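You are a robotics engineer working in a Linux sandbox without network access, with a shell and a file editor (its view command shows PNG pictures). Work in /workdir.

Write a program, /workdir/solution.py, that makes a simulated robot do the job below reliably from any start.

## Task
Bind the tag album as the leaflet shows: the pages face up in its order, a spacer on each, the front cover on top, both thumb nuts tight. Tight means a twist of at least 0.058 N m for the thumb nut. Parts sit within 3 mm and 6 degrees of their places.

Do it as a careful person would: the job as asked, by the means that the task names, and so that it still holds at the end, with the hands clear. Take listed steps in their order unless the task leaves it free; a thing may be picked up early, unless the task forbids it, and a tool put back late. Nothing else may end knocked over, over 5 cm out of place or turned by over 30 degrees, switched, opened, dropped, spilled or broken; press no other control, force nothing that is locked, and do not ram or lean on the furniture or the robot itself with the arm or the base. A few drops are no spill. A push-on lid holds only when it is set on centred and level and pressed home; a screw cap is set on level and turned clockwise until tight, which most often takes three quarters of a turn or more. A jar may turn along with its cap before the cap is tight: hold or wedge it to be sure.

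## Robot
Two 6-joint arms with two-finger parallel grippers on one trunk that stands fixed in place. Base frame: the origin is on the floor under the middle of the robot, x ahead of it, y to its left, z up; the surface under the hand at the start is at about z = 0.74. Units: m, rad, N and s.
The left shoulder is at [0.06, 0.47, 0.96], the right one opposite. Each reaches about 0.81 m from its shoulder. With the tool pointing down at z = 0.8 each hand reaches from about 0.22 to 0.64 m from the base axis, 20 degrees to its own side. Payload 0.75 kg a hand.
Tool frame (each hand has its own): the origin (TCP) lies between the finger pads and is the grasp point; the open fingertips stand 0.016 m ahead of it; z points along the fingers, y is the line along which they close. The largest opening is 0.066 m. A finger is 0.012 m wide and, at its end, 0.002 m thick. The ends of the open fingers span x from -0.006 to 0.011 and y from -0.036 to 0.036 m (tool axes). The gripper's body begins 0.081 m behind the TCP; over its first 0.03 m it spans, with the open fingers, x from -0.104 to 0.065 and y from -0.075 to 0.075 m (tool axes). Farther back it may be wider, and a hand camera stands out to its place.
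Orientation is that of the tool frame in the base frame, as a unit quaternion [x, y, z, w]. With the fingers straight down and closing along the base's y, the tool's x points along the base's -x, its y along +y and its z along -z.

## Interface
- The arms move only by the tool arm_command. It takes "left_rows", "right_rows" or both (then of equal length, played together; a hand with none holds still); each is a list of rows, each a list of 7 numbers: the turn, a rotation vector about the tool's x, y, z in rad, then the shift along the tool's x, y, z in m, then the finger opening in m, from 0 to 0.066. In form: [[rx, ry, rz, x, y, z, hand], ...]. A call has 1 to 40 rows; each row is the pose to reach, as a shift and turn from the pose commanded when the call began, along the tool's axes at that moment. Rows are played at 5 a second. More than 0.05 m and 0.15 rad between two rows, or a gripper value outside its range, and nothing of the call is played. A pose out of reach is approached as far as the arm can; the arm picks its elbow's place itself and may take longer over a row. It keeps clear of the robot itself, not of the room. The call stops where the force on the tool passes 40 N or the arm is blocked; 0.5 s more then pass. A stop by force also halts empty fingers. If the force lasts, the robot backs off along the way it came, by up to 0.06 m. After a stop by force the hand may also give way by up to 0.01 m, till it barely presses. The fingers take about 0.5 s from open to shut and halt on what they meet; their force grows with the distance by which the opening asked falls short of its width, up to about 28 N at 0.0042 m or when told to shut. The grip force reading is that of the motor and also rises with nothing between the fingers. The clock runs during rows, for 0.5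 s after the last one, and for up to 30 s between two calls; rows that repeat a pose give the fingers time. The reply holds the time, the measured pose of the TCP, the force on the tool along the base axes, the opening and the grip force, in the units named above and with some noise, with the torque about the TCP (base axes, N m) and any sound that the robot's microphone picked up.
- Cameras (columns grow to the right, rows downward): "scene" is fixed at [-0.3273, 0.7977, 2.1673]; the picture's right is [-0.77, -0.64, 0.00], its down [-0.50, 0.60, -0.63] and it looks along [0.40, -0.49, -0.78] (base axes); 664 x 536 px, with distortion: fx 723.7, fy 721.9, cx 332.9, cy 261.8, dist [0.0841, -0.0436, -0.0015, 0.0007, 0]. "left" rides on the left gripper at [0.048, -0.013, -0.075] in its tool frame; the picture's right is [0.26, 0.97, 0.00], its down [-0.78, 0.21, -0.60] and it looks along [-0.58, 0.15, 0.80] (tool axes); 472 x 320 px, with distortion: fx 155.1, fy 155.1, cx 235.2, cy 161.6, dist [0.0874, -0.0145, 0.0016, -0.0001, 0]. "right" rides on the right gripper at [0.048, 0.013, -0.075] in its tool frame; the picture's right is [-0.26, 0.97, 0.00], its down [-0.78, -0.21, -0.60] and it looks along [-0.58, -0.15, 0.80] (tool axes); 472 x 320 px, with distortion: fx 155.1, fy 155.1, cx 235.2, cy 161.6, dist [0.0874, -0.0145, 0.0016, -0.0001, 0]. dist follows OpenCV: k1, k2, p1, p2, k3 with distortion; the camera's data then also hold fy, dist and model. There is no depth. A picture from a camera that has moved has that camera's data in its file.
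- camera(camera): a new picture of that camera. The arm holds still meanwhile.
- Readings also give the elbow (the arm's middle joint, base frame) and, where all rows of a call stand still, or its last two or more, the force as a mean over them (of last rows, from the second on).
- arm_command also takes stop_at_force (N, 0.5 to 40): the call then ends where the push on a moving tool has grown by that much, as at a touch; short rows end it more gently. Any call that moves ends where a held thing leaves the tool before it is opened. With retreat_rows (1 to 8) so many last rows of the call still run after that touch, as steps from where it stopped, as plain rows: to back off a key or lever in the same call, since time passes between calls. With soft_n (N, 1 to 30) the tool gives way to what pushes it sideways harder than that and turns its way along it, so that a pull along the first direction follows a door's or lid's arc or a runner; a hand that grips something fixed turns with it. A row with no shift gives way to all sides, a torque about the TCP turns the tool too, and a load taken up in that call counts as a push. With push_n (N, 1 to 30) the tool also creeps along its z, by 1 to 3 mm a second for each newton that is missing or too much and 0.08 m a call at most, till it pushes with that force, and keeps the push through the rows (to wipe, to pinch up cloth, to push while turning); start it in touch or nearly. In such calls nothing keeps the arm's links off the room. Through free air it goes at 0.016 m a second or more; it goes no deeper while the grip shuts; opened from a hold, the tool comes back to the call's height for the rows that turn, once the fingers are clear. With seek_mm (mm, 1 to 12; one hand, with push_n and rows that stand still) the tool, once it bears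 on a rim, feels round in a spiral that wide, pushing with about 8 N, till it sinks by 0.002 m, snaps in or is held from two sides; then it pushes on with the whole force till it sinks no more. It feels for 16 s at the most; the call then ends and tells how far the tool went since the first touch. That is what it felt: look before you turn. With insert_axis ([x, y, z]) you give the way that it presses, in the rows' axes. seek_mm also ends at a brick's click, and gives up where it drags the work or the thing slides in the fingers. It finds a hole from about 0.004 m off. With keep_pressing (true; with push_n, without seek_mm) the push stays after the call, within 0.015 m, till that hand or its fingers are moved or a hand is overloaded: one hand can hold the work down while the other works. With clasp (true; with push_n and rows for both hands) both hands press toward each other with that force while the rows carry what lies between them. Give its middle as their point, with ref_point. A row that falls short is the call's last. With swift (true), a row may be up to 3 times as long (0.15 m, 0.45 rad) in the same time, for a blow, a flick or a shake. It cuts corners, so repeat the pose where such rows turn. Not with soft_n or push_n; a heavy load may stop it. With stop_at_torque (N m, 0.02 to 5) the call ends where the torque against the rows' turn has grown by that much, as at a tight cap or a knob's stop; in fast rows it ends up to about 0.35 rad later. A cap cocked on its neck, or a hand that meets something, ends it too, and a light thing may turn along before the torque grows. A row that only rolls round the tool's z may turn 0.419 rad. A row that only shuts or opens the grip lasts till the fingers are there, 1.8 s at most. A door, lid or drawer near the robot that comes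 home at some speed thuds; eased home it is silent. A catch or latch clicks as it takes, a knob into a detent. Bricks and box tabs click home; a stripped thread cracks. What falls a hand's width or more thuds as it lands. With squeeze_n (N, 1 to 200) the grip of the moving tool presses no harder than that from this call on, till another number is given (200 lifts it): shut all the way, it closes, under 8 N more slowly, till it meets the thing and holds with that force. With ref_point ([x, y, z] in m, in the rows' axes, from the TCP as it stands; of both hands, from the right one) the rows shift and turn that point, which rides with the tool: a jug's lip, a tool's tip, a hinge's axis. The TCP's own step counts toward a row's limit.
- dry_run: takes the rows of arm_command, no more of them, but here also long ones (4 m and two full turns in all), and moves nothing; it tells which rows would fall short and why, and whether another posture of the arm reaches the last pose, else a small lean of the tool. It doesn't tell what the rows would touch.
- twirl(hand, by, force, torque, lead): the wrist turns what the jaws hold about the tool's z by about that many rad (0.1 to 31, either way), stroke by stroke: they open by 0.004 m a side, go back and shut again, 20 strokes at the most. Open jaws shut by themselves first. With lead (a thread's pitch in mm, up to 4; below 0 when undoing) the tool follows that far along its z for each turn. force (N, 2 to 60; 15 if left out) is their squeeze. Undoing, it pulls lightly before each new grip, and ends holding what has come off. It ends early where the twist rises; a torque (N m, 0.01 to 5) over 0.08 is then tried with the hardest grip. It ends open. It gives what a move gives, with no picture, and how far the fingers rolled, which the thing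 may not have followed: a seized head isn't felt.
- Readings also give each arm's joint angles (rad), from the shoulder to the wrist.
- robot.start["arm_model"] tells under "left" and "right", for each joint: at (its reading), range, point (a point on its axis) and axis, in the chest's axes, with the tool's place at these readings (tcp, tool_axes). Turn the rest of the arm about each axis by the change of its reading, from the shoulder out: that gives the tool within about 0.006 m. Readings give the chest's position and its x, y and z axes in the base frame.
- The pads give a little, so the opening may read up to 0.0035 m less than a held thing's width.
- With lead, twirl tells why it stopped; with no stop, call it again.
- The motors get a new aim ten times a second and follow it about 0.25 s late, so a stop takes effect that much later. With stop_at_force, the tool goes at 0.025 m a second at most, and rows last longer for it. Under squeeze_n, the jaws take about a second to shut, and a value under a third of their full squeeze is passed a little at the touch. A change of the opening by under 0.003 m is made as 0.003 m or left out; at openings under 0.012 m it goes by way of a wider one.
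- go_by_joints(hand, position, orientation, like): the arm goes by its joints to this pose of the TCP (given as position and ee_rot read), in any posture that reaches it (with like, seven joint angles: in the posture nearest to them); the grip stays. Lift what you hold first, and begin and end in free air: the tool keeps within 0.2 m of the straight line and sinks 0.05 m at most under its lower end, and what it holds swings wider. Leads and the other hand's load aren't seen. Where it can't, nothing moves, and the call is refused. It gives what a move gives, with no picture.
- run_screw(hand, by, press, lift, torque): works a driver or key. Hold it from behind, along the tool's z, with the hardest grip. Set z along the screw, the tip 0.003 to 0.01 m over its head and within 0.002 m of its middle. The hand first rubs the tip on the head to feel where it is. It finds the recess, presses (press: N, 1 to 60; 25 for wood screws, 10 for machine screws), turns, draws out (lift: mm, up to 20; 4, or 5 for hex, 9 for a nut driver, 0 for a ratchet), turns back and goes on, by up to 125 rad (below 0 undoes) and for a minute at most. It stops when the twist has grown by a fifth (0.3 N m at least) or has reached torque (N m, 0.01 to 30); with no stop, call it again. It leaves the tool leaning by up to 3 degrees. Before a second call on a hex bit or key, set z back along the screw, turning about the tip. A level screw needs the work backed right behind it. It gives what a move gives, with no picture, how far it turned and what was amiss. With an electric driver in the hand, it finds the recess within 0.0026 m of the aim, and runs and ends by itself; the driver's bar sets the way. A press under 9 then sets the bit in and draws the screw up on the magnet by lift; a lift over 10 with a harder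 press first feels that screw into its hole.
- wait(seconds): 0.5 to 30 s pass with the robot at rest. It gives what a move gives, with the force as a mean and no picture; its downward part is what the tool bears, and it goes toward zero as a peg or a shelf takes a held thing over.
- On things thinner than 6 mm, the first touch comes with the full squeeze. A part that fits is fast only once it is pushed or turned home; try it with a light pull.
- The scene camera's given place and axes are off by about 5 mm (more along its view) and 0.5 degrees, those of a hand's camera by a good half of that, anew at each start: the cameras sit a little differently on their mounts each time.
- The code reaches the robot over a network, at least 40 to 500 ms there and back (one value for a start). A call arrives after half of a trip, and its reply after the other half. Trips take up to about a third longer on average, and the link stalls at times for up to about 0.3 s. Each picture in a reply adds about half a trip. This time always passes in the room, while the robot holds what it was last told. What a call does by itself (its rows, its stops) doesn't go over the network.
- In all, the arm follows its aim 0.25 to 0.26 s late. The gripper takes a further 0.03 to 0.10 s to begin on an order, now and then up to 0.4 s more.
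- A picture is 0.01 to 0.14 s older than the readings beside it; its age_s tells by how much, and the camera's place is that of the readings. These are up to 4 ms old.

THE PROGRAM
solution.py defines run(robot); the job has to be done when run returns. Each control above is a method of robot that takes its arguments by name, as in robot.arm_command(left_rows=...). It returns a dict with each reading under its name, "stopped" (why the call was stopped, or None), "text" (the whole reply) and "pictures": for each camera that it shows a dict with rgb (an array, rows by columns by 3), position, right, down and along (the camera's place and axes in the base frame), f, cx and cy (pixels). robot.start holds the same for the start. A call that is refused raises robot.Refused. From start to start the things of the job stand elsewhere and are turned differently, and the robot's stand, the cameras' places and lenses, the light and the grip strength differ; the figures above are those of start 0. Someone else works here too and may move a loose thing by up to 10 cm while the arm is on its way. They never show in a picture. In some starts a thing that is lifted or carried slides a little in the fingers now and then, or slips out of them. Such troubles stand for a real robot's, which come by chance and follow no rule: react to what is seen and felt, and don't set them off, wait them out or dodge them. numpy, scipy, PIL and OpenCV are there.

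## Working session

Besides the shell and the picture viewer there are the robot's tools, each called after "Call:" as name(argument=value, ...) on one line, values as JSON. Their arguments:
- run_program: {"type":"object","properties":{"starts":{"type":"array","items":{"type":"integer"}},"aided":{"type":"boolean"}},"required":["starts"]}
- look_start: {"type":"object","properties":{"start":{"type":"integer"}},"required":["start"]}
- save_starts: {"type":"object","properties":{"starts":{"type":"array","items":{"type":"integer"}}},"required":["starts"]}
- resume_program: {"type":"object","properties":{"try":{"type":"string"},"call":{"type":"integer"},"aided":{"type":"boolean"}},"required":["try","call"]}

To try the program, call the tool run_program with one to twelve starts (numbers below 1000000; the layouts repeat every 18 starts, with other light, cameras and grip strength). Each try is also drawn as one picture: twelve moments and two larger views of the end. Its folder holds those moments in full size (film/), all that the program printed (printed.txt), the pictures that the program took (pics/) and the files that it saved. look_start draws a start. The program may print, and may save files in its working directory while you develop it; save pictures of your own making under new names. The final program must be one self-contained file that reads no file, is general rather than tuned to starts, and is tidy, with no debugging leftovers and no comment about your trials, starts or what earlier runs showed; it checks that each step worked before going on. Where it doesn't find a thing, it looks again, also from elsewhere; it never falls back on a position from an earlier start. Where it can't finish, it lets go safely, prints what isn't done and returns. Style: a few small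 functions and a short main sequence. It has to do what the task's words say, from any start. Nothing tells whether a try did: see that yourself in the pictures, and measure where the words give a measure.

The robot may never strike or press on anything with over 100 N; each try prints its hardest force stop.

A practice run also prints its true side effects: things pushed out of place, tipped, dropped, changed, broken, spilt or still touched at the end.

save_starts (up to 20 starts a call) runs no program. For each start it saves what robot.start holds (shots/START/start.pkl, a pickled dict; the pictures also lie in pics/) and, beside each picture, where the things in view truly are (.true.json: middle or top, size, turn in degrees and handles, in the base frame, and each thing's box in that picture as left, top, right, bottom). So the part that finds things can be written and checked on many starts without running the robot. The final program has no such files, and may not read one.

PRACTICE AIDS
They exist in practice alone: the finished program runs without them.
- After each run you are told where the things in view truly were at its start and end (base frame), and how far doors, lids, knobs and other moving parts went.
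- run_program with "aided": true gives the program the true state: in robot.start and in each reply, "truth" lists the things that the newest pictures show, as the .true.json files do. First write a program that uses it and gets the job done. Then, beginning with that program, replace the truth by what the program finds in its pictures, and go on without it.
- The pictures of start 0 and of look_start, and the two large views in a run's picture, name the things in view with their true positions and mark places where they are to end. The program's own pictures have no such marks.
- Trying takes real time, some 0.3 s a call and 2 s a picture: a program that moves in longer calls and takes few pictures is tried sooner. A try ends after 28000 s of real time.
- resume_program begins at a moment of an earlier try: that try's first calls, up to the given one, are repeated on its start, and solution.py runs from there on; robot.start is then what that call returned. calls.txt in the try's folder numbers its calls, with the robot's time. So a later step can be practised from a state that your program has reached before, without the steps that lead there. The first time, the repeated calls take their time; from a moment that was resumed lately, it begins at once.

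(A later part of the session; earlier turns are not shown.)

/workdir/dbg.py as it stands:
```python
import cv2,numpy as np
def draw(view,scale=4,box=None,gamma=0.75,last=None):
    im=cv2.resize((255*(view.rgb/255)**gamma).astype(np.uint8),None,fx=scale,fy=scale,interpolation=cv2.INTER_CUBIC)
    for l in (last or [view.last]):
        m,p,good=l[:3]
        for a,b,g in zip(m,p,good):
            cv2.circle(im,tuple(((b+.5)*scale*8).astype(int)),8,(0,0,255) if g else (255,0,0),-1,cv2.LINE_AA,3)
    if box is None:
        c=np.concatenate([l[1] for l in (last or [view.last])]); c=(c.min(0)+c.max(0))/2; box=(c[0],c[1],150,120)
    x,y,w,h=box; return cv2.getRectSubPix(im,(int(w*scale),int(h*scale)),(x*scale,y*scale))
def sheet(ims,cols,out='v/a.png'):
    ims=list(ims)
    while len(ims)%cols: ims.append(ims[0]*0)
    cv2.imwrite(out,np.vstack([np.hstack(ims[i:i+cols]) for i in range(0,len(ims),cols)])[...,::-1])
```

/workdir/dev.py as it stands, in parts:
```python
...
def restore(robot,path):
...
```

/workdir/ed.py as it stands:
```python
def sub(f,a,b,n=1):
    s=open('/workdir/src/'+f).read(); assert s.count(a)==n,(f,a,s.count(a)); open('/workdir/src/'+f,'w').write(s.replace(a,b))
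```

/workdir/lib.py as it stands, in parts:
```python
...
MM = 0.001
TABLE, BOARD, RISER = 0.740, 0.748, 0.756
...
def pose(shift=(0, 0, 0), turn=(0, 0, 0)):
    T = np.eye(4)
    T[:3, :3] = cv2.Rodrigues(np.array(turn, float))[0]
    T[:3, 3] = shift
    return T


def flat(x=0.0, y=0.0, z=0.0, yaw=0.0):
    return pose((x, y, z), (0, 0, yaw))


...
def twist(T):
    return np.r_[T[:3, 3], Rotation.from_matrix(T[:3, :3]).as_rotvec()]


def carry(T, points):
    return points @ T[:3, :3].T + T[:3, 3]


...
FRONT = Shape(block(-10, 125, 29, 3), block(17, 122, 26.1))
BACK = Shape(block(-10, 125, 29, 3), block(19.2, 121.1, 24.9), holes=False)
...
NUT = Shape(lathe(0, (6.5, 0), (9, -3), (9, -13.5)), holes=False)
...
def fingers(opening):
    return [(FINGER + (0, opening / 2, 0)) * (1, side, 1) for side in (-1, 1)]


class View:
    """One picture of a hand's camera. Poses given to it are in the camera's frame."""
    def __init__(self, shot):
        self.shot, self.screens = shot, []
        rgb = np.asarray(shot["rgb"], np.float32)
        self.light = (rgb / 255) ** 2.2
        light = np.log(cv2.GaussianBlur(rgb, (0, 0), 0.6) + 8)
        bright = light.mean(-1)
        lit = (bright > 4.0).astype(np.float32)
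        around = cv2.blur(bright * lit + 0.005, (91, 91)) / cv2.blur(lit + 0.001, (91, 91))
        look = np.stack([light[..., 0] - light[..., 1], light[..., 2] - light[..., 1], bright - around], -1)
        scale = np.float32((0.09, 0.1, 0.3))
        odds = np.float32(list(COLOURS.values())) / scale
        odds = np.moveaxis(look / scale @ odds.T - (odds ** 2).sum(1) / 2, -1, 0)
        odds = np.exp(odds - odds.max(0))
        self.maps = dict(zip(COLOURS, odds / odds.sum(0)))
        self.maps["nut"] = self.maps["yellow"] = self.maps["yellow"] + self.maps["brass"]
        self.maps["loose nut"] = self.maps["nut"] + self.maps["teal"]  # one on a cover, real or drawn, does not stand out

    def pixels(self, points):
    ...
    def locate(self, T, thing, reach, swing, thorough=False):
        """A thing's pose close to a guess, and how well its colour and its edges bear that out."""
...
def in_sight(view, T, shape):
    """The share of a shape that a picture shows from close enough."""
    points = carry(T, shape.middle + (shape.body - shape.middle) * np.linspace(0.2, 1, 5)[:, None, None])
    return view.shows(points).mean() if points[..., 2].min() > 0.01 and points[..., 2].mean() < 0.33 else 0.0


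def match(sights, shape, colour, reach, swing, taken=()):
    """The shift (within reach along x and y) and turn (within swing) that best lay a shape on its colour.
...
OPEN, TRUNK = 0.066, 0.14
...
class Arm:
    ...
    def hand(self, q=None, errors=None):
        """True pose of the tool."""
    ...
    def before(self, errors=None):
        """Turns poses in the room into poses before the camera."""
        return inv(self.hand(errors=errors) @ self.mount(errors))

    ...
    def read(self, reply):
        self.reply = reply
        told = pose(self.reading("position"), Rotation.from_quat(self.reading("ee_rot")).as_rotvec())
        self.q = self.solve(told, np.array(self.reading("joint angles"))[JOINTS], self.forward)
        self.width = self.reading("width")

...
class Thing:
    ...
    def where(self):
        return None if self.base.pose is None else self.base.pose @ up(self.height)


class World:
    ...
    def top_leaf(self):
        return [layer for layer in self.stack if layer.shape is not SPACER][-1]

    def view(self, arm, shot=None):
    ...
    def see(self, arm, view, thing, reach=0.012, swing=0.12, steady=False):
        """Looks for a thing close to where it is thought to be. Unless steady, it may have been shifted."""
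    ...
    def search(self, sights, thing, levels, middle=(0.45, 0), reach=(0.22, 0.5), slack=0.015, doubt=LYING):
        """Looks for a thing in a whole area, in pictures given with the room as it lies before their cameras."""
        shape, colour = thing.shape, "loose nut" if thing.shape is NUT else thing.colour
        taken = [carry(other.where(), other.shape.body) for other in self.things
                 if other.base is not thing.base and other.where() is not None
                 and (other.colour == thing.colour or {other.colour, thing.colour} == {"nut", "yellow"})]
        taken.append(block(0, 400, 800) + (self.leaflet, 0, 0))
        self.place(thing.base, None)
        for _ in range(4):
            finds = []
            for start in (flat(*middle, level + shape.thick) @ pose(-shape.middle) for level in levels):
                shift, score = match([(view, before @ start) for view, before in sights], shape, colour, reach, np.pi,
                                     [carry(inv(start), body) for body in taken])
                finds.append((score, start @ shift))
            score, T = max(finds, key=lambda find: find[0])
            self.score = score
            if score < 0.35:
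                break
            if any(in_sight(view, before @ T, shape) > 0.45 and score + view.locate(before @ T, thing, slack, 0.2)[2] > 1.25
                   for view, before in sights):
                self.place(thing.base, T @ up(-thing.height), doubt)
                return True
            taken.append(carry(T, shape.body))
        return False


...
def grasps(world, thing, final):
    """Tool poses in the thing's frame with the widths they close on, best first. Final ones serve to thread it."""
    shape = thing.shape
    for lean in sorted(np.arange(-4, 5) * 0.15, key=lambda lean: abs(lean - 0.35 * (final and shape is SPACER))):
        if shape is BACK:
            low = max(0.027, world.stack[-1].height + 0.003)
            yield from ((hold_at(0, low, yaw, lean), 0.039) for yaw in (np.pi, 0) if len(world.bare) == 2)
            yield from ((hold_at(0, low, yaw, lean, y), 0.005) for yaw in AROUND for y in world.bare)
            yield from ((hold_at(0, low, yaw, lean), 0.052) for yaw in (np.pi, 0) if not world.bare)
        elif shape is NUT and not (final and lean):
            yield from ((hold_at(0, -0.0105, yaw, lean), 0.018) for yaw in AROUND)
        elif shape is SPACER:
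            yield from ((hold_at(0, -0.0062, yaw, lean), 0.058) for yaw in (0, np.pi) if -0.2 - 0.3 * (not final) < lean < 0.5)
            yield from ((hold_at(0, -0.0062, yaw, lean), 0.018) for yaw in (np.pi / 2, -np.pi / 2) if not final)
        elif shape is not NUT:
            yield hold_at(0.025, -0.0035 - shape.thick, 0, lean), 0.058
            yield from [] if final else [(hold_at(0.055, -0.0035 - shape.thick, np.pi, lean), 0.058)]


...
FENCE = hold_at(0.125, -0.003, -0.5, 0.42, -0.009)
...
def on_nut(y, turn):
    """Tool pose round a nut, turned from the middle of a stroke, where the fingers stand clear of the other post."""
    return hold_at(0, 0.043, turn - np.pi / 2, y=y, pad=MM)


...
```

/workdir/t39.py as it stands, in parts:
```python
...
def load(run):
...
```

```bash
cd /workdir; cat > t71.py <<'E'
"""wrist lag against the twist reading in the strokes"""
import glob,pickle,sys,numpy as np
from scipy.spatial.transform import Rotation as R
S={}
for d in sorted(sum((glob.glob(f'runs/{r}*/') for r in sys.argv[1:]),[])):
    L=pickle.load(open(d+'log.pkl','rb')); st=[]; cur=None; prev=None
    for i,(n,k,r) in enumerate(L):
        if n!='arm_command': continue
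        rows=k.get('right_rows')
        if rows and len(rows)==2 and rows[-1][2]>0 and not any(rows[-1][3:6]) and rows[-1][6]==0:
            if cur is None: cur=dict(i=i,q0=prev['right_joint angles'][6],r0=prev['right_ee_rot'],c=0,s=[]); st.append(cur)
            cur['c']+=rows[-1][2]; Q=R.from_quat(r['right_ee_rot'])
            cur['s'].append((cur['c'],cur['c']-abs(r['right_joint angles'][6]-cur['q0']),-Q.as_matrix()[:,2]@r['right_ft_torque'],r['right_width'],cur['c']-(R.from_quat(cur['r0']).inv()*Q).as_rotvec()[2]))
        else: cur=None
        prev=r
    S[d[5:17]]=st
    A=np.array([x for s in st for x in s['s']]); p=np.polyfit(A[:,1],A[:,2],1)
    free=np.array([x for s in st[:18] for x in s['s']])
    print(d[5:17],len(A),'fit',p.round(3),'res %.3f'%np.std(A[:,2]-np.polyval(p,A[:,1])),'free lag %.4f sd %.4f max %.4f'%(free[:,1].mean(),free[:,1].std(),free[:,1].max()),'read %.3f'%free[:,2].mean(),'max lag %.3f'%A[:,1].max())
pickle.dump(S,open('strokes.pkl','wb'))
E
python3 t71.py 054 055 056 2>&1 | tail -20; python3 - <<'E'
import pickle
S=pickle.load(open('/workdir/strokes.pkl','rb'))
for r in ('056_start422','056_start414'):
    print(r)
    for j,s in enumerate(S[r]):
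        if j%6==0 or max(x[1] for x in s['s'])>0.014 or len(s['s'])!=4: print(j,s['i'],' '.join('%d:%d/%d%s'%(x[0]*57.3,round(x[1]*1e3),round(x[2]*100),'' if .0145<x[3]<.02 else 'L') for x in s['s']))
E
```

```text
054_start301 233 fit [ 4.646 -0.02 ] res 0.042 free lag 0.0100 sd 0.0038 max 0.0170 read 0.016 max lag 0.029
055_start348 246 fit [ 3.71  -0.007] res 0.037 free lag 0.0110 sd 0.0030 max 0.0180 read 0.024 max lag 0.025
056_start414 260 fit [ 4.721 -0.012] res 0.037 free lag 0.0105 sd 0.0033 max 0.0180 read 0.037 max lag 0.024
056_start415 229 fit [ 4.401 -0.007] res 0.037 free lag 0.0108 sd 0.0034 max 0.0180 read 0.026 max lag 0.024
056_start416 249 fit [ 3.579e+00 -1.000e-03] res 0.037 free lag 0.0081 sd 0.0030 max 0.0160 read 0.007 max lag 0.027
056_start417 224 fit [ 5.153 -0.024] res 0.036 free lag 0.0091 sd 0.0035 max 0.0170 read 0.012 max lag 0.025
056_start418 234 fit [ 5.824 -0.036] res 0.038 free lag 0.0080 sd 0.0030 max 0.0150 read 0.002 max lag 0.025
056_start419 241 fit [1.301 0.018] res 0.039 free lag 0.0104 sd 0.0024 max 0.0160 read 0.027 max lag 0.083
056_start420 244 fit [ 4.476 -0.016] res 0.036 free lag 0.0111 sd 0.0030 max 0.0160 read 0.017 max lag 0.024
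056_start421 264 fit [ 5.119 -0.013] res 0.035 free lag 0.0094 sd 0.0037 max 0.0160 read 0.027 max lag 0.027
056_start422 243 fit [ 5.486 -0.021] res 0.037 free lag 0.0088 sd 0.0031 max 0.0180 read 0.016 max lag 0.025
056_start423 250 fit [ 5.437 -0.018] res 0.035 free lag 0.0099 sd 0.0026 max 0.0160 read 0.047 max lag 0.024
056_start424 216 fit [ 4.024 -0.02 ] res 0.034 free lag 0.0113 sd 0.0027 max 0.0180 read 0.013 max lag 0.024
056_start425 243 fit [ 4.555 -0.007] res 0.039 free lag 0.0071 sd 0.0036 max 0.0150 read 0.007 max lag 0.022
056_start422
0 653 22:9/0 45:6/0 68:6/3 91:6/-1
3 675 22:7/7 29:2/3 52:8/5 75:8/0 91:13/1
5 690 22:9/9 29:9/0 52:11/1 75:6/0 91:5/2
6 699 22:10/2 45:9/4 68:8/3 91:4/0
7 706 22:13/2 45:10/-3 68:14/-2 91:12/3
9 720 22:7/3 45:7/8 52:4/2 75:10/1 91:4/1
10 728 22:12/2 45:11/1 68:18/4 91:8/3
12 742 22:11/3 45:11/-2 68:12/0 91:12/2
15 763 6:11/1 29:11/-1 52:8/-2 75:12/4 91:10/-2
18 785 22:15/7 29:8/5 52:12/2 75:7/-2 91:8/4
21 807 22:12/4 45:13/1 68:15/3 91:13/6
23 821 6:10/6 29:12/2 52:16/7 58:11/9 64:7/2 87:13/6 91:9/0
24 832 22:19/10 29:12/4 52:20/11 58:11/7 64:13/5 87:17/8 93:17/8
25 843 6:12/4 29:23/16 35:18/11 41:15/8 48:15/10
27 961 22:9/3 45:6/5 68:14/4 91:5/0
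28 968 22:6/2 45:4/4 68:15/3 91:12/3
29 975 22:7/2 45:15/2 68:10/1 91:12/3
30 982 22:7/1 45:11/6 68:10/5 91:12/2
33 1003 22:12/7 29:10/1 52:9/3 75:13/2 91:11/4
36 1025 22:9/5 45:9/3 68:10/4 91:14/4
42 1067 22:8/3 45:11/3 68:14/2 91:7/3
46 1095 22:9/0 45:15/0 68:10/2 91:10/0
47 1102 22:14/4 45:11/3 68:15/-2 91:10/4
48 1109 22:9/-4 45:9/0 68:11/5 91:8/4
50 1123 22:8/0 45:11/10 52:8/9 58:12/14 64:12/13
51 1166 22:16/19 29:20/18 35:13/9
52 1208 22:16/9 29:14/3 52:9/0 75:2/0 91:18/10
53 1217 6:14/4 29:13/2 52:8/2 75:12/3 91:15/10
54 1226 6:3/5 29:10/12 35:11/5 58:11/11 64:9/13 71:11/16
55 1272 22:18/18 29:14/22 35:9/8
56 1313 22:25/19 29:19/16 35:21/18
056_start414
0 675 22:7/1 45:4/0 68:11/6 91:11/2
1 683 22:13/2 45:8/2 68:10/2 91:14/4
3 697 22:9/7 29:9/4 52:11/6 75:8/3 91:11/5
6 719 22:5/5 45:9/7 52:6/-1 75:6/5 91:4/3
7 727 22:11/4 45:9/7 52:11/3 75:8/5 91:11/1
8 735 22:12/9 29:9/3 52:13/0 75:11/1 91:9/0
9 744 22:14/2 45:16/2 68:13/7 75:4/6 91:9/3
10 752 22:15/5 45:15/6 68:15/-2 91:14/2
12 766 22:11/4 45:18/6 68:13/10 75:12/6 91:13/3
13 775 22:15/1 45:13/5 68:15/3 91:9/2
15 789 22:15/3 45:15/8 52:10/5 75:8/5 91:11/3
16 797 22:16/5 45:12/5 68:14/1 91:16/6
18 811 22:11/-1 45:13/2 68:10/-1 91:10/5
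20 825 22:14/6 45:14/2 68:13/2 91:10/1
21 832 22:13/7 29:13/4 52:13/6 75:17/4 91:8/7
22 840 6:5/6 29:5/2 52:6/2 75:4/4 91:4/4
23 848 22:12/3 45:14/4 68:14/5 91:13/3
24 855 22:14/6 45:15/5 68:15/3 91:13/5
25 862 22:24/18 29:18/18
28 955 22:13/4 45:15/3 68:13/6 91:10/-3
29 962 22:12/0 45:13/0 68:18/2 91:10/0
30 969 22:16/4 45:17/6 68:17/4 91:9/1
31 976 22:15/3 45:15/1 68:13/0 91:14/2
32 983 22:13/4 45:13/3 68:6/2 91:14/6
33 990 22:9/0 45:5/0 68:9/5 91:15/3
34 997 22:8/1 45:4/4 68:13/8 75:8/1 91:4/6
36 1012 22:12/5 45:9/-1 68:16/3 91:13/5
38 1026 22:12/1 45:9/2 68:15/4 91:8/-1
42 1054 22:11/0 45:13/-1 68:11/-2 91:10/0
43 1061 22:11/4 45:4/2 68:15/2 91:9/2
46 1082 22:14/5 45:14/7 52:7/4 75:13/-2 91:16/4
47 1090 22:11/7 29:12/3 52:14/2 75:10/-2 91:7/1
48 1098 22:7/-1 45:15/5 68:10/2 91:10/5
49 1105 22:14/4 45:14/5 68:9/0 91:13/6
50 1112 22:16/11 29:15/5 52:15/-1 75:10/-2 91:15/10
51 1121 6:7/1 29:9/7 35:7/5 58:10/5 81:10/13 87:10/10 93:10/9
52 1132 6:19/17
53 1173 22:10/6 45:14/1 68:6/6 91:11/12L
54 1216 22:13/3 45:13/4 68:15/11 75:15/10 81:12/4 91:18/17
55 1226 6:12/11 12:9/7 18:7/7 25:5/2 48:18/10 54:11/8 60:7/6 83:23/15 89:9/9 96:9/7
56 1283 22:16/18 29:23/20 35:20/13
57 1328 22:17/16 29:16/10 35:12/13 41:14/3 64:16/12 71:6/5 91:12/10
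58 1382 22:11/9 29:4/6 52:6/4L
59 1427 22:16/8 29:14/18 35:16/10 41:11/14
```

```bash
cd /workdir; grep -n "" runs/056_start416/trace.txt | sed -n '895,940p' | cut -c1-170; grep -h "^fence" runs/056*/trace.txt | python3 -c "
import sys,numpy as np
A=np.array([eval(l[6:]) for l in sys.stdin]); print(len(A),A.mean(0).round(1),A.std(0).round(1),A.min(0),A.max(0))"; python3 - <<'E'
import sys; sys.path.insert(0,'/workdir')
from lib import *
for f in fingers(OPEN): print((carry(FENCE,f)*1e3).round(1))
E
```

```text
895:  see top [0.5, 0.58] 0.79 [-0.27, 0.02, 0.3, -2.05, -0.62, -0.22]
896:   PROBE 0 alb [0.316, 0.03] 75.0 [([0.318, -0.03, 0.79], 177.0), ([0.285, -0.021, 0.79], 32.0)]
897:grip 4 0.02 21.5
898:stroke 58 [0.5, 0.9, -3.3] 16.5 16.5 [0.03, 0.12, 0.18, 0.18, 0.0]
899:   PROBE 0 alb [0.321, 0.029] 70.0 [([0.318, -0.031, 0.79], 123.0), ([0.286, -0.019, 0.79], 33.0)]
900:tighten -0.02 1.02
901:  see top [0.85, 0.66] 0.94 [-0.1, -0.0, -0.1, -2.9, 2.4, -79.6]
902:  see top [0.85, 0.54] 0.98 [0.5, -0.5, 0.2, -0.0, 7.0, -0.7]
903:   glide [-1.7, 1.4, 13.4, -3.1]
904:   glide [-1.6, 0.2, 10.2, -4.0]
905:   glide [-2.3, 0.6, 7.9, -4.6]
906:   glide [0.2, -0.3, 4.6, 2.3]
907:   glide [-1.02, 0.06, 2.78, 1.24]
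908:   glide [-0.49, -0.03, -0.22, -2.47]
909:   glide [-0.39, -0.03, -0.32, -2.47]
910:   glide [-0.39, -0.03, -0.32, -2.47]
911:   glide [-0.29, -0.03, -0.33, -2.46]
912:fence [0.9, -0.3, -0.2, 6.1]
913:  see top [0.6, 0.6] 0.93 [-0.2, -0.2, -0.2, -3.7, 1.1, -3.3]
914:  see top [0.55, 0.38] 0.92 [-0.3, 0.3, -0.2, -7.4, 3.1, -5.4]
915:   glide [-0.6, 0.2, 21.1, 2.2]
916:   glide [-0.3, 0.4, 19.3, 2.0]
917:   glide [-0.2, 0.4, 16.4, 1.7]
918:   glide [-0.4, -0.5, 14.3, 1.4]
919:   glide [-1.2, -0.9, 10.7, -0.5]
920:   glide [-0.3, -1.3, 8.4, -3.5]
921:   glide [1.2, -0.6, 4.2, -1.3]
922:   glide [1.2, 1.4, 3.8, -1.4]
923:   glide [0.25, -0.42, 1.89, -1.45]
924:   glide [-0.57, -0.84, -2.72, -0.21]
925:  see top [0.42, 0.29] 0.9 [-0.5, -0.6, -0.4, -8.4, -8.5, 6.9]
926:   PROBE 0 alb [0.321, 0.028] 70.0 [([0.318, -0.031, 0.79], 123.0), ([0.286, -0.019, 0.789], 33.0)]
927:grip 4 0.02 22.9
928:stroke 92 [0.97, 1.85, -3.02] 16.5 16.3 [0.04, 0.02, 0.03, 0.05, 0.0]
929:   PROBE 0 alb [0.327, -0.051] -21.0 [([0.268, -0.046, 0.79], 123.0), ([0.28, -0.015, 0.79], 32.0)]
930:grip 8 0.02 22.2
931:STOPPED 1225 stopped in row 2 (right hand): the held thing left the tool; the commanded pose is now the measured one
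932:stroke 150 [1.91, 2.5, -1.86] 16.9 0.0 [0.09, 0.09, 0.04, -0.02, 0.0]
933:   PROBE 0 alb [0.303, -0.05] -32.0 [([0.246, -0.034, 0.79], 123.0), ([0.264, -0.005, 0.79], 33.0)]
934:tighten 0.02 None
935:  see top [0.85, 0.0] None None
936:  see top [0.8, 0.08] None None
937:  see top [0.8, 0.08] None None
938:find front cover True 0.48
939:site [0.3, -0.02, 0.74, 0.0, 0.0, 1.5]
940:plan back cover right 0.05 [0.0, 0.0, 0.0] False
80 [ 0.5 -0.3  0.   1.5] [1.  0.8 2.5 3.8] [-2.52 -2.6  -2.97 -8.1 ] [ 3.5   1.63  9.3  10.  ]
[[105.3 -35.8   1.2]
 [104.5 -37.1   1.2]
 [113.2 -40.2  -2.8]
 [112.5 -41.5  -2.8]
 [111.  -39.   30.8]
 [104.4 -51.   30.8]
 [130.6 -52.6  20.2]
 [125.3 -62.4  20.2]]
[[136.9  22.1   1.2]
 [137.6  23.4   1.2]
 [144.9  17.7  -2.8]
 [145.6  19.1  -2.8]
 [142.6  19.   30.8]
 [149.2  31.   30.8]
 [164.8   9.8  20.2]
 [170.1  19.6  20.2]]
```

```bash
cd /workdir; python3 - <<'E'
import pickle,numpy as np,cv2
from dbg import sheet
L=pickle.load(open('runs/056_start416/log.pkl','rb')); ims=[]
for i in range(1186,1228):
    n,k,r=L[i]
    if n=='camera':
        if i>1205: ims.append(cv2.resize(list(r['pictures'].values())[0]['rgb'],None,fx=1.3,fy=1.3))
        continue
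    if i<1199 and i%2: continue
    print(i,'L' if 'left_rows' in k else 'R',r['left_position'],r['left_wrist_force'],r['left_width'],r['right_position'],r['right_wrist_force'],r['right_width'])
sheet(ims[-3:],3)
E
```

```text
1186 L [0.3625, 0.0946, 0.7753] [2.5, -2.0, 2.5] 0.0659 [0.3605, -0.3441, 0.931] [3.9, 1.9, -1.7] 0.0266
1188 L [0.3622, 0.0938, 0.7696] [1.2, -0.7, 2.6] 0.0659 [0.3603, -0.3442, 0.9312] [2.7, 1.4, -1.7] 0.0266
1190 L [0.3627, 0.0937, 0.7652] [-0.7, 0.9, 3.3] 0.0659 [0.3602, -0.3443, 0.9314] [3.4, 1.3, -1.1] 0.0266
1192 L [0.3638, 0.0935, 0.762] [-0.2, 1.7, 6.2] 0.0659 [0.3602, -0.3443, 0.9315] [4.1, 1.5, -2.1] 0.0266
1194 L [0.3639, 0.0935, 0.762] [-2.9, 4.3, 11.6] 0.0659 [0.3602, -0.3444, 0.9317] [2.0, 1.8, -1.1] 0.0266
1196 R [0.3641, 0.0936, 0.762] [-0.8, 2.1, 3.2] 0.0659 [0.2868, -0.0176, 0.8602] [-3.5, -9.6, -0.1] 0.0266
1198 R [0.3641, 0.0937, 0.762] [-1.0, 2.9, 4.4] 0.0659 [0.2842, -0.0148, 0.824] [1.6, 1.3, 3.0] 0.0266
1200 R [0.3642, 0.0937, 0.762] [-1.4, 1.6, 4.5] 0.0659 [0.2844, -0.0146, 0.8222] [0.1, 2.1, 3.4] 0.0266
1201 R [0.3642, 0.0937, 0.762] [-1.0, 2.8, 3.5] 0.0659 [0.2845, -0.0146, 0.8193] [0.6, 2.2, 2.8] 0.0266
1202 R [0.3642, 0.0936, 0.762] [-1.5, 2.8, 3.1] 0.0659 [0.2843, -0.0155, 0.8172] [0.4, 1.3, 2.7] 0.0266
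1203 R [0.3642, 0.0936, 0.762] [-2.1, 2.3, 2.8] 0.0659 [0.2839, -0.0157, 0.8136] [-1.5, -2.0, 2.6] 0.0266
1204 R [0.3642, 0.0936, 0.762] [-1.7, 2.3, 3.8] 0.0659 [0.2848, -0.016, 0.8113] [-1.4, -2.0, 1.8] 0.0266
1205 R [0.3642, 0.0936, 0.762] [-2.6, 2.3, 3.5] 0.0659 [0.286, -0.0156, 0.8071] [-1.0, -0.4, 2.2] 0.0266
1206 R [0.3642, 0.0936, 0.762] [-2.5, 1.7, 3.2] 0.0659 [0.2858, -0.0139, 0.8067] [1.3, 0.9, 2.7] 0.0266
1207 R [0.3642, 0.0936, 0.762] [-1.8, 2.6, 2.8] 0.0659 [0.2851, -0.0153, 0.8048] [0.1, -0.5, 2.6] 0.0266
1208 R [0.3642, 0.0936, 0.762] [-0.7, 1.3, 2.4] 0.0659 [0.2843, -0.0156, 0.8002] [-0.2, -1.3, 1.4] 0.0266
1210 R [0.364, 0.0934, 0.7618] [-1.3, 2.8, 3.2] 0.0659 [0.2838, -0.0165, 0.7996] [4.4, 8.5, 0.3] 0.0268
1212 R [0.364, 0.0934, 0.7618] [-1.1, 1.9, 3.0] 0.0659 [0.2844, -0.0185, 0.7999] [-0.2, 1.3, 0.1] 0.0266
1213 R [0.364, 0.0934, 0.7619] [-1.1, 1.1, 3.0] 0.0659 [0.2843, -0.018, 0.7999] [-0.2, 0.9, -0.4] 0.0165
1214 R [0.364, 0.0933, 0.7619] [-1.5, 1.9, 2.2] 0.0659 [0.2841, -0.0182, 0.8001] [-2.0, -3.5, 0.2] 0.0163
1215 R [0.3641, 0.0933, 0.7619] [-2.2, 1.8, 2.1] 0.0659 [0.2842, -0.0178, 0.8004] [1.5, 2.9, 0.3] 0.0163
1216 R [0.3641, 0.0932, 0.7619] [-1.2, 2.3, 2.8] 0.0659 [0.2837, -0.0174, 0.8004] [0.1, 0.5, 0.0] 0.0163
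1217 R [0.3641, 0.0932, 0.7619] [-1.6, 1.8, 2.7] 0.0659 [0.2836, -0.0177, 0.8005] [-1.8, -4.1, -0.8] 0.0163
1218 R [0.3642, 0.0932, 0.7619] [-2.6, 2.7, 2.7] 0.0659 [0.2836, -0.0176, 0.8008] [-0.5, -3.7, -0.8] 0.0274
1220 R [0.3642, 0.0931, 0.7619] [-1.5, 2.4, 2.3] 0.0659 [0.2838, -0.0176, 0.8012] [-2.2, -3.6, -1.0] 0.0274
1221 R [0.3642, 0.0931, 0.7619] [-1.2, 1.8, 3.2] 0.0659 [0.2842, -0.017, 0.8023] [-3.3, -7.5, -0.2] 0.0169
1222 R [0.3642, 0.0931, 0.7619] [-1.5, 1.9, 2.0] 0.0659 [0.2847, -0.0165, 0.8023] [2.2, 3.5, 0.1] 0.0173
1223 R [0.3642, 0.0931, 0.7619] [-1.3, 1.8, 2.8] 0.0659 [0.2847, -0.0166, 0.8023] [-1.7, -2.2, -0.2] 0.0165
1224 R [0.3642, 0.0931, 0.7619] [-0.8, 1.8, 3.8] 0.0659 [0.2847, -0.0166, 0.8023] [-0.6, -1.8, -0.2] 0.0163
1225 R [0.3642, 0.0931, 0.7619] [0.5, 1.1, 2.6] 0.0659 [0.2847, -0.0169, 0.8025] [1.0, 2.4, 0.2] 0.0
1226 R [0.3642, 0.0931, 0.7619] [-1.1, 0.2, 1.6] 0.0659 [0.2847, -0.0171, 0.8024] [0.6, 2.8, 0.2] 0.027
```

View /workdir/v/a.png

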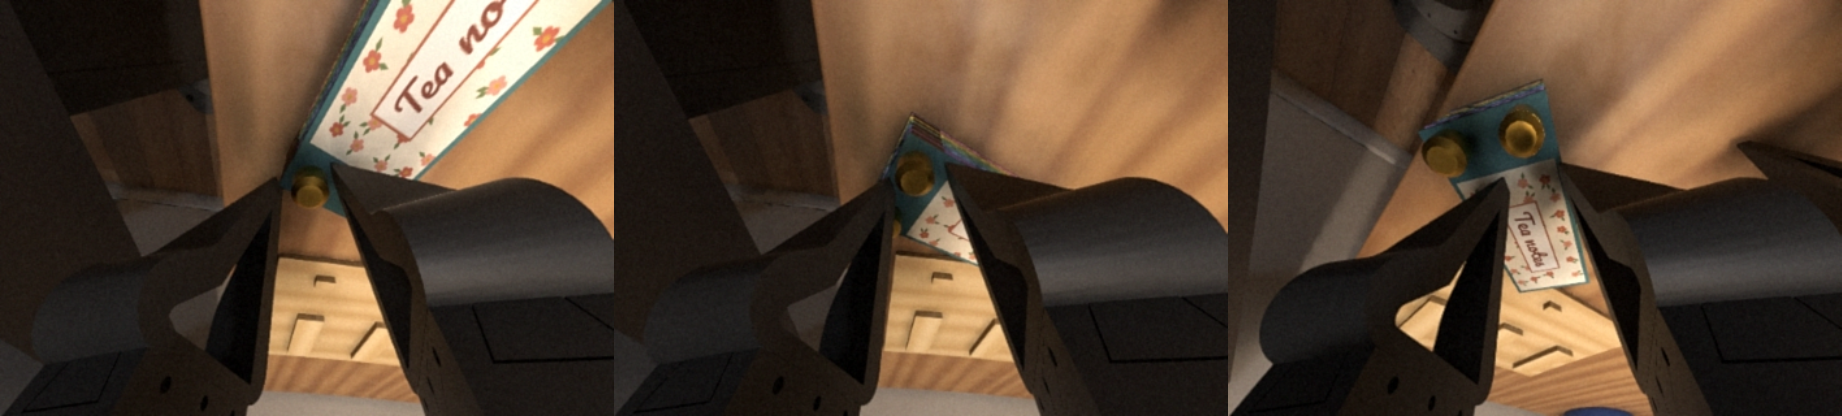

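```bash
cd /workdir; cat src/f_survey.py; grep -n "" runs/056_start416/trace.txt | tail -32 | cut -c1-120 | head -14
```

```text
# ---------------------------------------------------------------- finding the parts

ORDER = ["pink", "yellow", "green", "blue", "purple"]
PARKED = (0.36, 0.34, 0.93, 0)
LOOKOUTS = [(0.33, 0.25, 0.92, 0), (0.47, 0.28, 0.90, 0), (0.45, 0.33, 0.90, -1.57), (0.48, 0.20, 0.89, -1.57),
            (0.42, 0.16, 0.90, 1.2), (0.41, 0.07, 0.90, 0), (0.31, 0.11, 0.90, -1.57)]


def over(arm, x, y, z, yaw):
    """A pose with the fingers down, given for the left arm and mirrored for the right."""
    side = np.sign(arm.points[0, 1])
    return flat(x, y * side, z, yaw * side) @ DOWN


def park(arm):
    rise(arm, 0.87)
    arm.move(over(arm, *PARKED), pace=0.04)


def rise(arm, height):
    here = arm.hand()
    if here[2, 3] < height - 0.005:
        arm.move(pose((0, 0, height - here[2, 3])) @ here)


def survey(world):
    """Pictures from several places teach the arms' errors; a second pass over them then finds all parts."""
    sights = []
    for arm in world.arms:
        park(arm)
    for arm in world.arms:
        for lookout in LOOKOUTS:
            arm.move(over(arm, *lookout), pace=0.04)
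            sights.append((arm, arm.reply, world.robot.camera(camera=arm.side)["pictures"][arm.side]))
        park(arm)
    learn(world, sights)


def map_table(world):
    """The parts mark out the two boards, with the table's edge before them and the leaflet's drawings behind."""
    corners = np.concatenate([carry(thing.pose, thing.shape.body) for thing in world.loose()] + [np.zeros((0, 3))])
    world.boards = [corners[side * corners[:, 1] > 0] for side in (1, -1)]
    if not all(len(board) > 7 for board in world.boards):
        raise Trouble("the parts are nowhere to be seen")
    world.edge, world.leaflet = corners[:, 0].min() - 0.02, corners[:, 0].max() + 0.055


def learn(world, sights):
    now = [arm.reply for arm in world.arms]
    pages = [thing for thing in world.things if thing.shape is PAGE]
    for wanted, reach in ((pages, 0.04), (world.things, 0.015)):
        views = []
        for arm, reply, shot in sights:
            arm.read(reply)
            views.append((world.view(arm, shot), arm.before()))
        world.forget()
        for thing in wanted:
            level = {NUT: BOARD, BACK: TABLE}.get(thing.shape, RISER)
            world.search(views, thing, [level], reach=(0.22, 0.16 if thing.shape is BACK else 0.5), slack=reach)
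        for arm in world.arms:
            world.see_fingers(arm, [shot for taker, _, shot in sights if taker is arm])
        for arm, reply, shot in sights:
            arm.read(reply)
            view = world.view(arm, shot)
            for thing in wanted:
                if thing.pose is not None:
                    world.see(arm, view, thing, reach, 0.2, steady=True)
        map_table(world)
    for arm, reply in zip(world.arms, now):
        arm.read(reply)


def find(world, thing):
    """Searches anew for a thing that is not where it was, from one lookout after another."""
    if thing is world.album:
        thing = world.top_leaf()
    last = thing.where()
    lookouts = [(arm, over(arm, *lookout)) for arm in world.arms for lookout in LOOKOUTS]
    if last is not None:
        middle = carry(last, thing.shape.middle)
        above = [flat(max(middle[0] - back, 0.26), middle[1], 0.91) @ DOWN for back in (0.04, 0.13)]
        lookouts += [(arm, tool) for arm in world.arms for tool in above if arm.plan(tool, 0.2) is not None]
        lookouts.sort(key=lambda pair: norm(carry(pair[1], np.array([-0.04, 0, 0.16])) - middle))
    thing.base.pose = None
    lying = thing.base is world.album
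    levels = [TABLE + BACK.thick + thing.height - thing.shape.thick] if lying else [TABLE, BOARD, RISER]
    for arm, lookout in lookouts:
        make_way(world, arm)
        arm.grip = OPEN
        arm.move(lookout, pace=0.04)
        view = world.view(arm)
        see_others(world, arm, view)
        if world.album.pose is not None:
            view.screen(carry(arm.before() @ world.album.pose, BOOK))
        found = world.search([(view, arm.before())], thing, levels, lookout[:2, 3], 0.22, doubt=LYING if lying else STRAYED)
        note('find', thing.name, found, world.score)
        if found and world.see(arm, view, thing):
            return
        thing.base.pose = None
    raise Trouble(f"the {thing.name} is nowhere to be seen")


def make_way(world, arm):
    """Parks the other arm and lifts this one clear of everything."""
    for other in world.arms:
        if other is not arm and norm(other.hand()[:3, 3] - over(other, *PARKED)[:3, 3]) > 0.03:
            park(other)
    rise(arm, 0.84)


def see_others(world, arm, view, but=None):
    for thing in world.loose():
        if thing is not but:
            world.see(arm, view, thing, 0.005, 0.06, steady=True)


def parts():
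    """All parts in the order in which they are bound."""
    things = [Thing("back cover", BACK, "teal")]
    for colour in ORDER:
        things += [Thing(colour + " page", PAGE, colour), Thing("spacer", SPACER, "brown")]
    return things + [Thing("front cover", FRONT, "teal")] + [Thing("thumb nut", NUT, "nut") for _ in range(2)]
1018:  see top [0.75, 0.33] None None
1019:find front cover False 0.02
1020:find front cover False 0.1
1021:find front cover False 0.05
1022:find front cover False 0.15
1023:find front cover False 0.07
1024:find front cover False 0.19
1025:find front cover False 0.22
1026:find front cover False 0.19
1027:find front cover False 0.1
1028:find front cover False 0.13
1029:find front cover False 0.26
1030:find front cover False 0.09
1031:find front cover False 0.17
```

```bash
cd /workdir; python3 - <<'E'
import pickle,numpy as np,cv2
from dbg import sheet
from lib import *
L=pickle.load(open('runs/056_start416/log.pkl','rb'))
C=[list(r['pictures'].values())[0] for n,k,r in L if n=='camera'][-18:]
ims=[]
for p in (C[0],C[1],C[3]): ims.append(np.array(p['rgb']))
for p in (C[0],C[1],C[3]):
    v=View(p); ims.append((np.stack([v.maps['white'],v.maps['teal'],v.maps['black']+0*v.maps['blue']],-1)*255).astype(np.uint8))
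sheet(ims,3)
E
```

```text
(no output)
```

View /workdir/v/a.png

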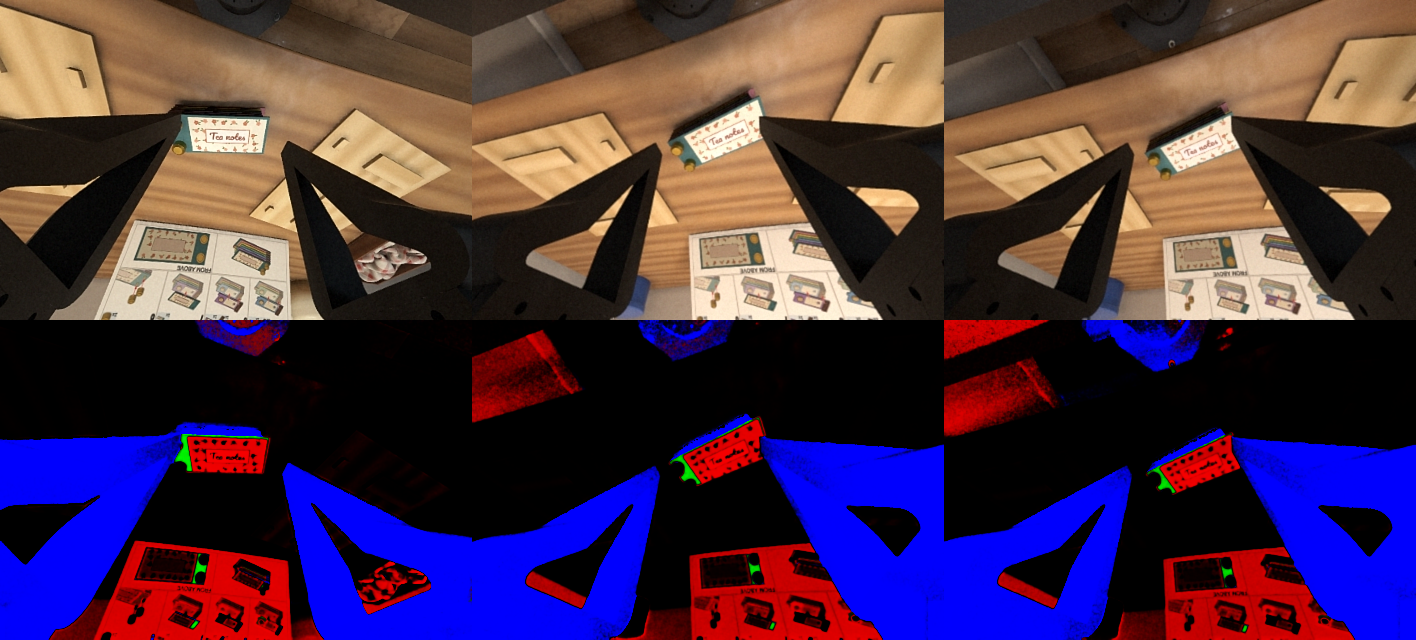

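```bash
cd /workdir; cat > t72.py <<'E'
"""searches for the bound album in lookout pictures"""
import glob,pickle,sys,os,numpy as np
import lib; from lib import *; from dev import restore
if not os.path.exists('finds.pkl'):
  out=[]
  for d in sorted(glob.glob('runs/056*/')):
    L=pickle.load(open(d+'log.pkl','rb')); tr=open(d+'trace.txt').read()
    first=int(tr.split('SNAP 12 log ')[1].split()[0]); n=0
    for i in range(first,len(L)):
        if L[i][0]!='camera': continue
        a=[r for nn,k,r in L[i-3:i] if nn!='camera']; side=L[i][1]['camera']
        T=[t for t in L[i][2].get('truth') or [] if t['name']=='front cover']
        if a and T and a[-1][side+'_position'][2]>0.885 and a[-1][side+'_width']>0.06 and n<14:
            out.append((d,side,a[-1],L[i][2]['pictures'][side],T[0])); n+=1
  pickle.dump(out,open('finds.pkl','wb'))
class Rb: log=[None]
res={}
for d,side,reply,shot,T in pickle.load(open('finds.pkl','rb')):
    W=restore(Rb(),d+'snap_12.pkl'); arm=W.arms[side=='right']; arm.read(reply); arm.seen_from=arm.q; W.bare=[]
    thing=W.top_leaf(); W.album.pose=None; view=W.view(arm,shot)
    true=flat(*T['centre'][:2],T['centre'][2]+0.0015,np.radians(T['yaw']))@pose(-FRONT.middle)
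    ok=W.search([(view,arm.before())],thing,[TABLE+BACK.thick+thing.height-thing.shape.thick],arm.hand()[:2,3],0.22) and W.see(arm,view,thing)
    sh=in_sight(view,arm.before()@true,FRONT)
    e=twist(inv(true)@thing.where()) if ok else None
    res.setdefault(d[9:17],[]).append('%.1f:'%sh+('-' if not ok else 'ok' if norm(e[:2])<0.012 and abs(e[5])<0.1 else 'BAD'))
for k,v in res.items(): print(k,' '.join(v))
print(sum(x.endswith('ok') for v in res.values() for x in v),sum(len(v) for v in res.values()))
E
python3 t72.py 2>&1 | tail -14
```

```text
start415 1.0:- 1.0:ok
start416 0.8:ok 0.8:- 0.9:- 0.9:- 0.9:- 1.0:- 1.0:- 0.5:- 0.1:- 0.1:- 0.1:- 0.5:- 0.1:- 0.0:-
start417 0.0:-
start418 0.8:- 0.9:-
start419 1.0:ok 1.0:ok 1.0:- 1.0:ok 0.8:- 1.0:ok 1.0:- 1.0:ok 1.0:- 0.9:- 0.8:- 0.8:- 1.0:- 0.9:ok
start423 1.0:ok
9 34
```

```bash
cd /workdir; cat >> t72.py <<'E'
if len(sys.argv)>1:
  for d,side,reply,shot,T in pickle.load(open('finds.pkl','rb')):
    W=restore(Rb(),d+'snap_12.pkl'); arm=W.arms[side=='right']; arm.read(reply); arm.seen_from=arm.q; W.bare=[]
    thing=W.top_leaf(); view=W.view(arm,shot)
    true=flat(*T['centre'][:2],T['centre'][2]+0.0015,np.radians(T['yaw']))@pose(-FRONT.middle); P=arm.before()@true
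    if in_sight(view,P,FRONT)<0.6: continue
    sh,s1=match([(view,P)],FRONT,'teal',0.02,0.1); s2=match([(view,P)],FRONT,'loose nut',0.02,0.1)[1]
    f,sc,sup=view.locate(P@sh,thing,0.015,0.2)
    print(d[14:17],side[0],'d %.2f teal %.2f both %.2f support %.2f'%(P[2,3],s1,s2,sup),(twist(sh)[:2]*1e3).round(),'rival %.2f'%match([(view,P@sh)],FRONT,'purple',0.002,0)[1])
E
python3 t72.py 1 2>&1 | tail -27
```

```text
9 34
415 l d 0.17 teal 0.61 both 0.88 support 0.55 [ 3. -6.] rival 0.22
415 r d 0.21 teal 0.76 both 1.03 support 0.72 [ 3. -7.] rival 0.25
416 l d 0.17 teal 0.49 both 0.83 support 0.90 [-3.  1.] rival 0.11
416 l d 0.22 teal 0.56 both 0.73 support 0.67 [7. 1.] rival 0.21
416 r d 0.24 teal 0.54 both 0.85 support 0.61 [6. 4.] rival 0.20
416 l d 0.23 teal 0.61 both 0.84 support 0.61 [6. 1.] rival 0.22
416 r d 0.25 teal 0.50 both 0.84 support 0.61 [6. 6.] rival 0.21
416 l d 0.26 teal 0.51 both 0.82 support 0.68 [ 4. -4.] rival 0.19
416 r d 0.24 teal 0.51 both 0.90 support 0.00 [4. 6.] rival 0.26
418 l d 0.19 teal 0.56 both 0.68 support 0.62 [-1.  7.] rival 0.21
418 r d 0.22 teal 0.63 both 0.83 support 0.69 [-1.  4.] rival 0.25
419 r d 0.18 teal 0.82 both 0.88 support 0.64 [-1.  3.] rival 0.22
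419 r d 0.18 teal 0.81 both 0.86 support 0.68 [-1.  3.] rival 0.21
419 r d 0.18 teal 0.80 both 0.85 support 0.60 [-1.  7.] rival 0.22
419 r d 0.16 teal 0.83 both 0.98 support 0.76 [0. 3.] rival 0.23
419 r d 0.26 teal 0.33 both 0.49 support 0.00 [ 1. -3.] rival 0.29
419 r d 0.18 teal 0.82 both 0.86 support 0.55 [-1.  3.] rival 0.22
419 r d 0.18 teal 0.81 both 0.85 support 0.61 [-1.  3.] rival 0.21
419 r d 0.16 teal 0.84 both 1.00 support 0.80 [0. 2.] rival 0.23
419 l d 0.17 teal 0.63 both 0.88 support 0.60 [0. 4.] rival 0.22
419 r d 0.20 teal 0.63 both 0.95 support 0.55 [0. 6.] rival 0.23
419 l d 0.13 teal 0.33 both 0.48 support 0.00 [ 1. -7.] rival 0.17
419 l d 0.24 teal 0.50 both 0.71 support 0.00 [0. 7.] rival 0.26
419 r d 0.25 teal 0.53 both 0.81 support 0.62 [1. 6.] rival 0.25
419 r d 0.16 teal 0.67 both 1.02 support 0.71 [1. 1.] rival 0.22
423 l d 0.21 teal 0.72 both 0.89 support 0.61 [3. 3.] rival 0.24
```

```bash
cd /workdir; python3 - <<'E'
from ed import sub
sub('e_world.py','''        shape, colour = thing.shape, "loose nut" if thing.shape is NUT else thing.colour
''','''        shape = thing.shape
        colour = "nut or cover" if shape is NUT or (shape is FRONT and len(self.bare) < 2) else thing.colour
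''')
sub('c_view.py','''        self.maps["loose nut"] = self.maps["nut"] + self.maps["teal"]  # one on a cover, real or drawn, does not stand out
''','''        self.maps["nut or cover"] = self.maps["nut"] + self.maps["teal"]  # here a nut on a cover does not stand out
''')
E
sh mk.sh; sed -i "s/'loose nut'/'nut or cover'/" t72.py; python3 t72.py 2>&1 | tail -8; python3 - <<'E'
import sys; sys.path.insert(0,'/workdir')
from lib import *
import lib
box=np.array(list(product(np.linspace(-104,65,18),np.linspace(-75,75,16),np.linspace(-111,-81,4))))*MM
for name,F in (('old',FENCE),('new',pose((-0.005,0.006,0))@FENCE)):
    A=carry(F,box)
    print(name,[[round(1e3*norm(A[:,None]-carry(on_nut(y,t),box)[None],axis=-1).min()) for t in (-0.9,-0.5,0,0.5,0.9)] for y in (-0.017,0.017)])
E
```

```text
start415 1.0:- 1.0:ok
start416 0.8:ok 0.8:ok 0.9:ok 0.9:ok 0.9:ok 1.0:ok 1.0:- 0.5:- 0.1:- 0.1:- 0.1:- 0.5:- 0.1:- 0.0:-
start417 0.0:-
start418 0.8:ok 0.9:-
start419 1.0:ok 1.0:ok 1.0:- 1.0:ok 0.8:- 1.0:ok 1.0:- 1.0:ok 1.0:ok 0.9:- 0.8:- 0.8:- 1.0:ok 0.9:ok
start423 1.0:ok
17 34
old [[8, 24, 10, 2, 4], [22, 39, 11, 2, 4]]
new [[5, 18, 7, 2, 4], [16, 33, 6, 1, 2]]
```

```bash
cd /workdir; ls runs/054_start301/film | head -20; python3 - <<'E'
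import cv2,glob,numpy as np
F=sorted(glob.glob('runs/054_start301/film/*')); ims=[]
for f in F[1:12:2]:
    im=cv2.imread(f); h,w=im.shape[:2]; im=im[int(.12*h):int(.72*h),int(.22*w):int(.78*w)]
    ims.append((255*(cv2.resize(im,(560,480),interpolation=cv2.INTER_CUBIC)/255)**0.6).astype(np.uint8))
cv2.imwrite('v/a.png',np.vstack([np.hstack(ims[:3]),np.hstack(ims[3:6])]))
E
```

```text
00_0s.png
01_53s.png
02_135s.png
03_221s.png
04_342s.png
05_524s.png
06_852s.png
07_1054s.png
08_1301s.png
09_1602s.png
10_1973s.png
11_2315s.png
```

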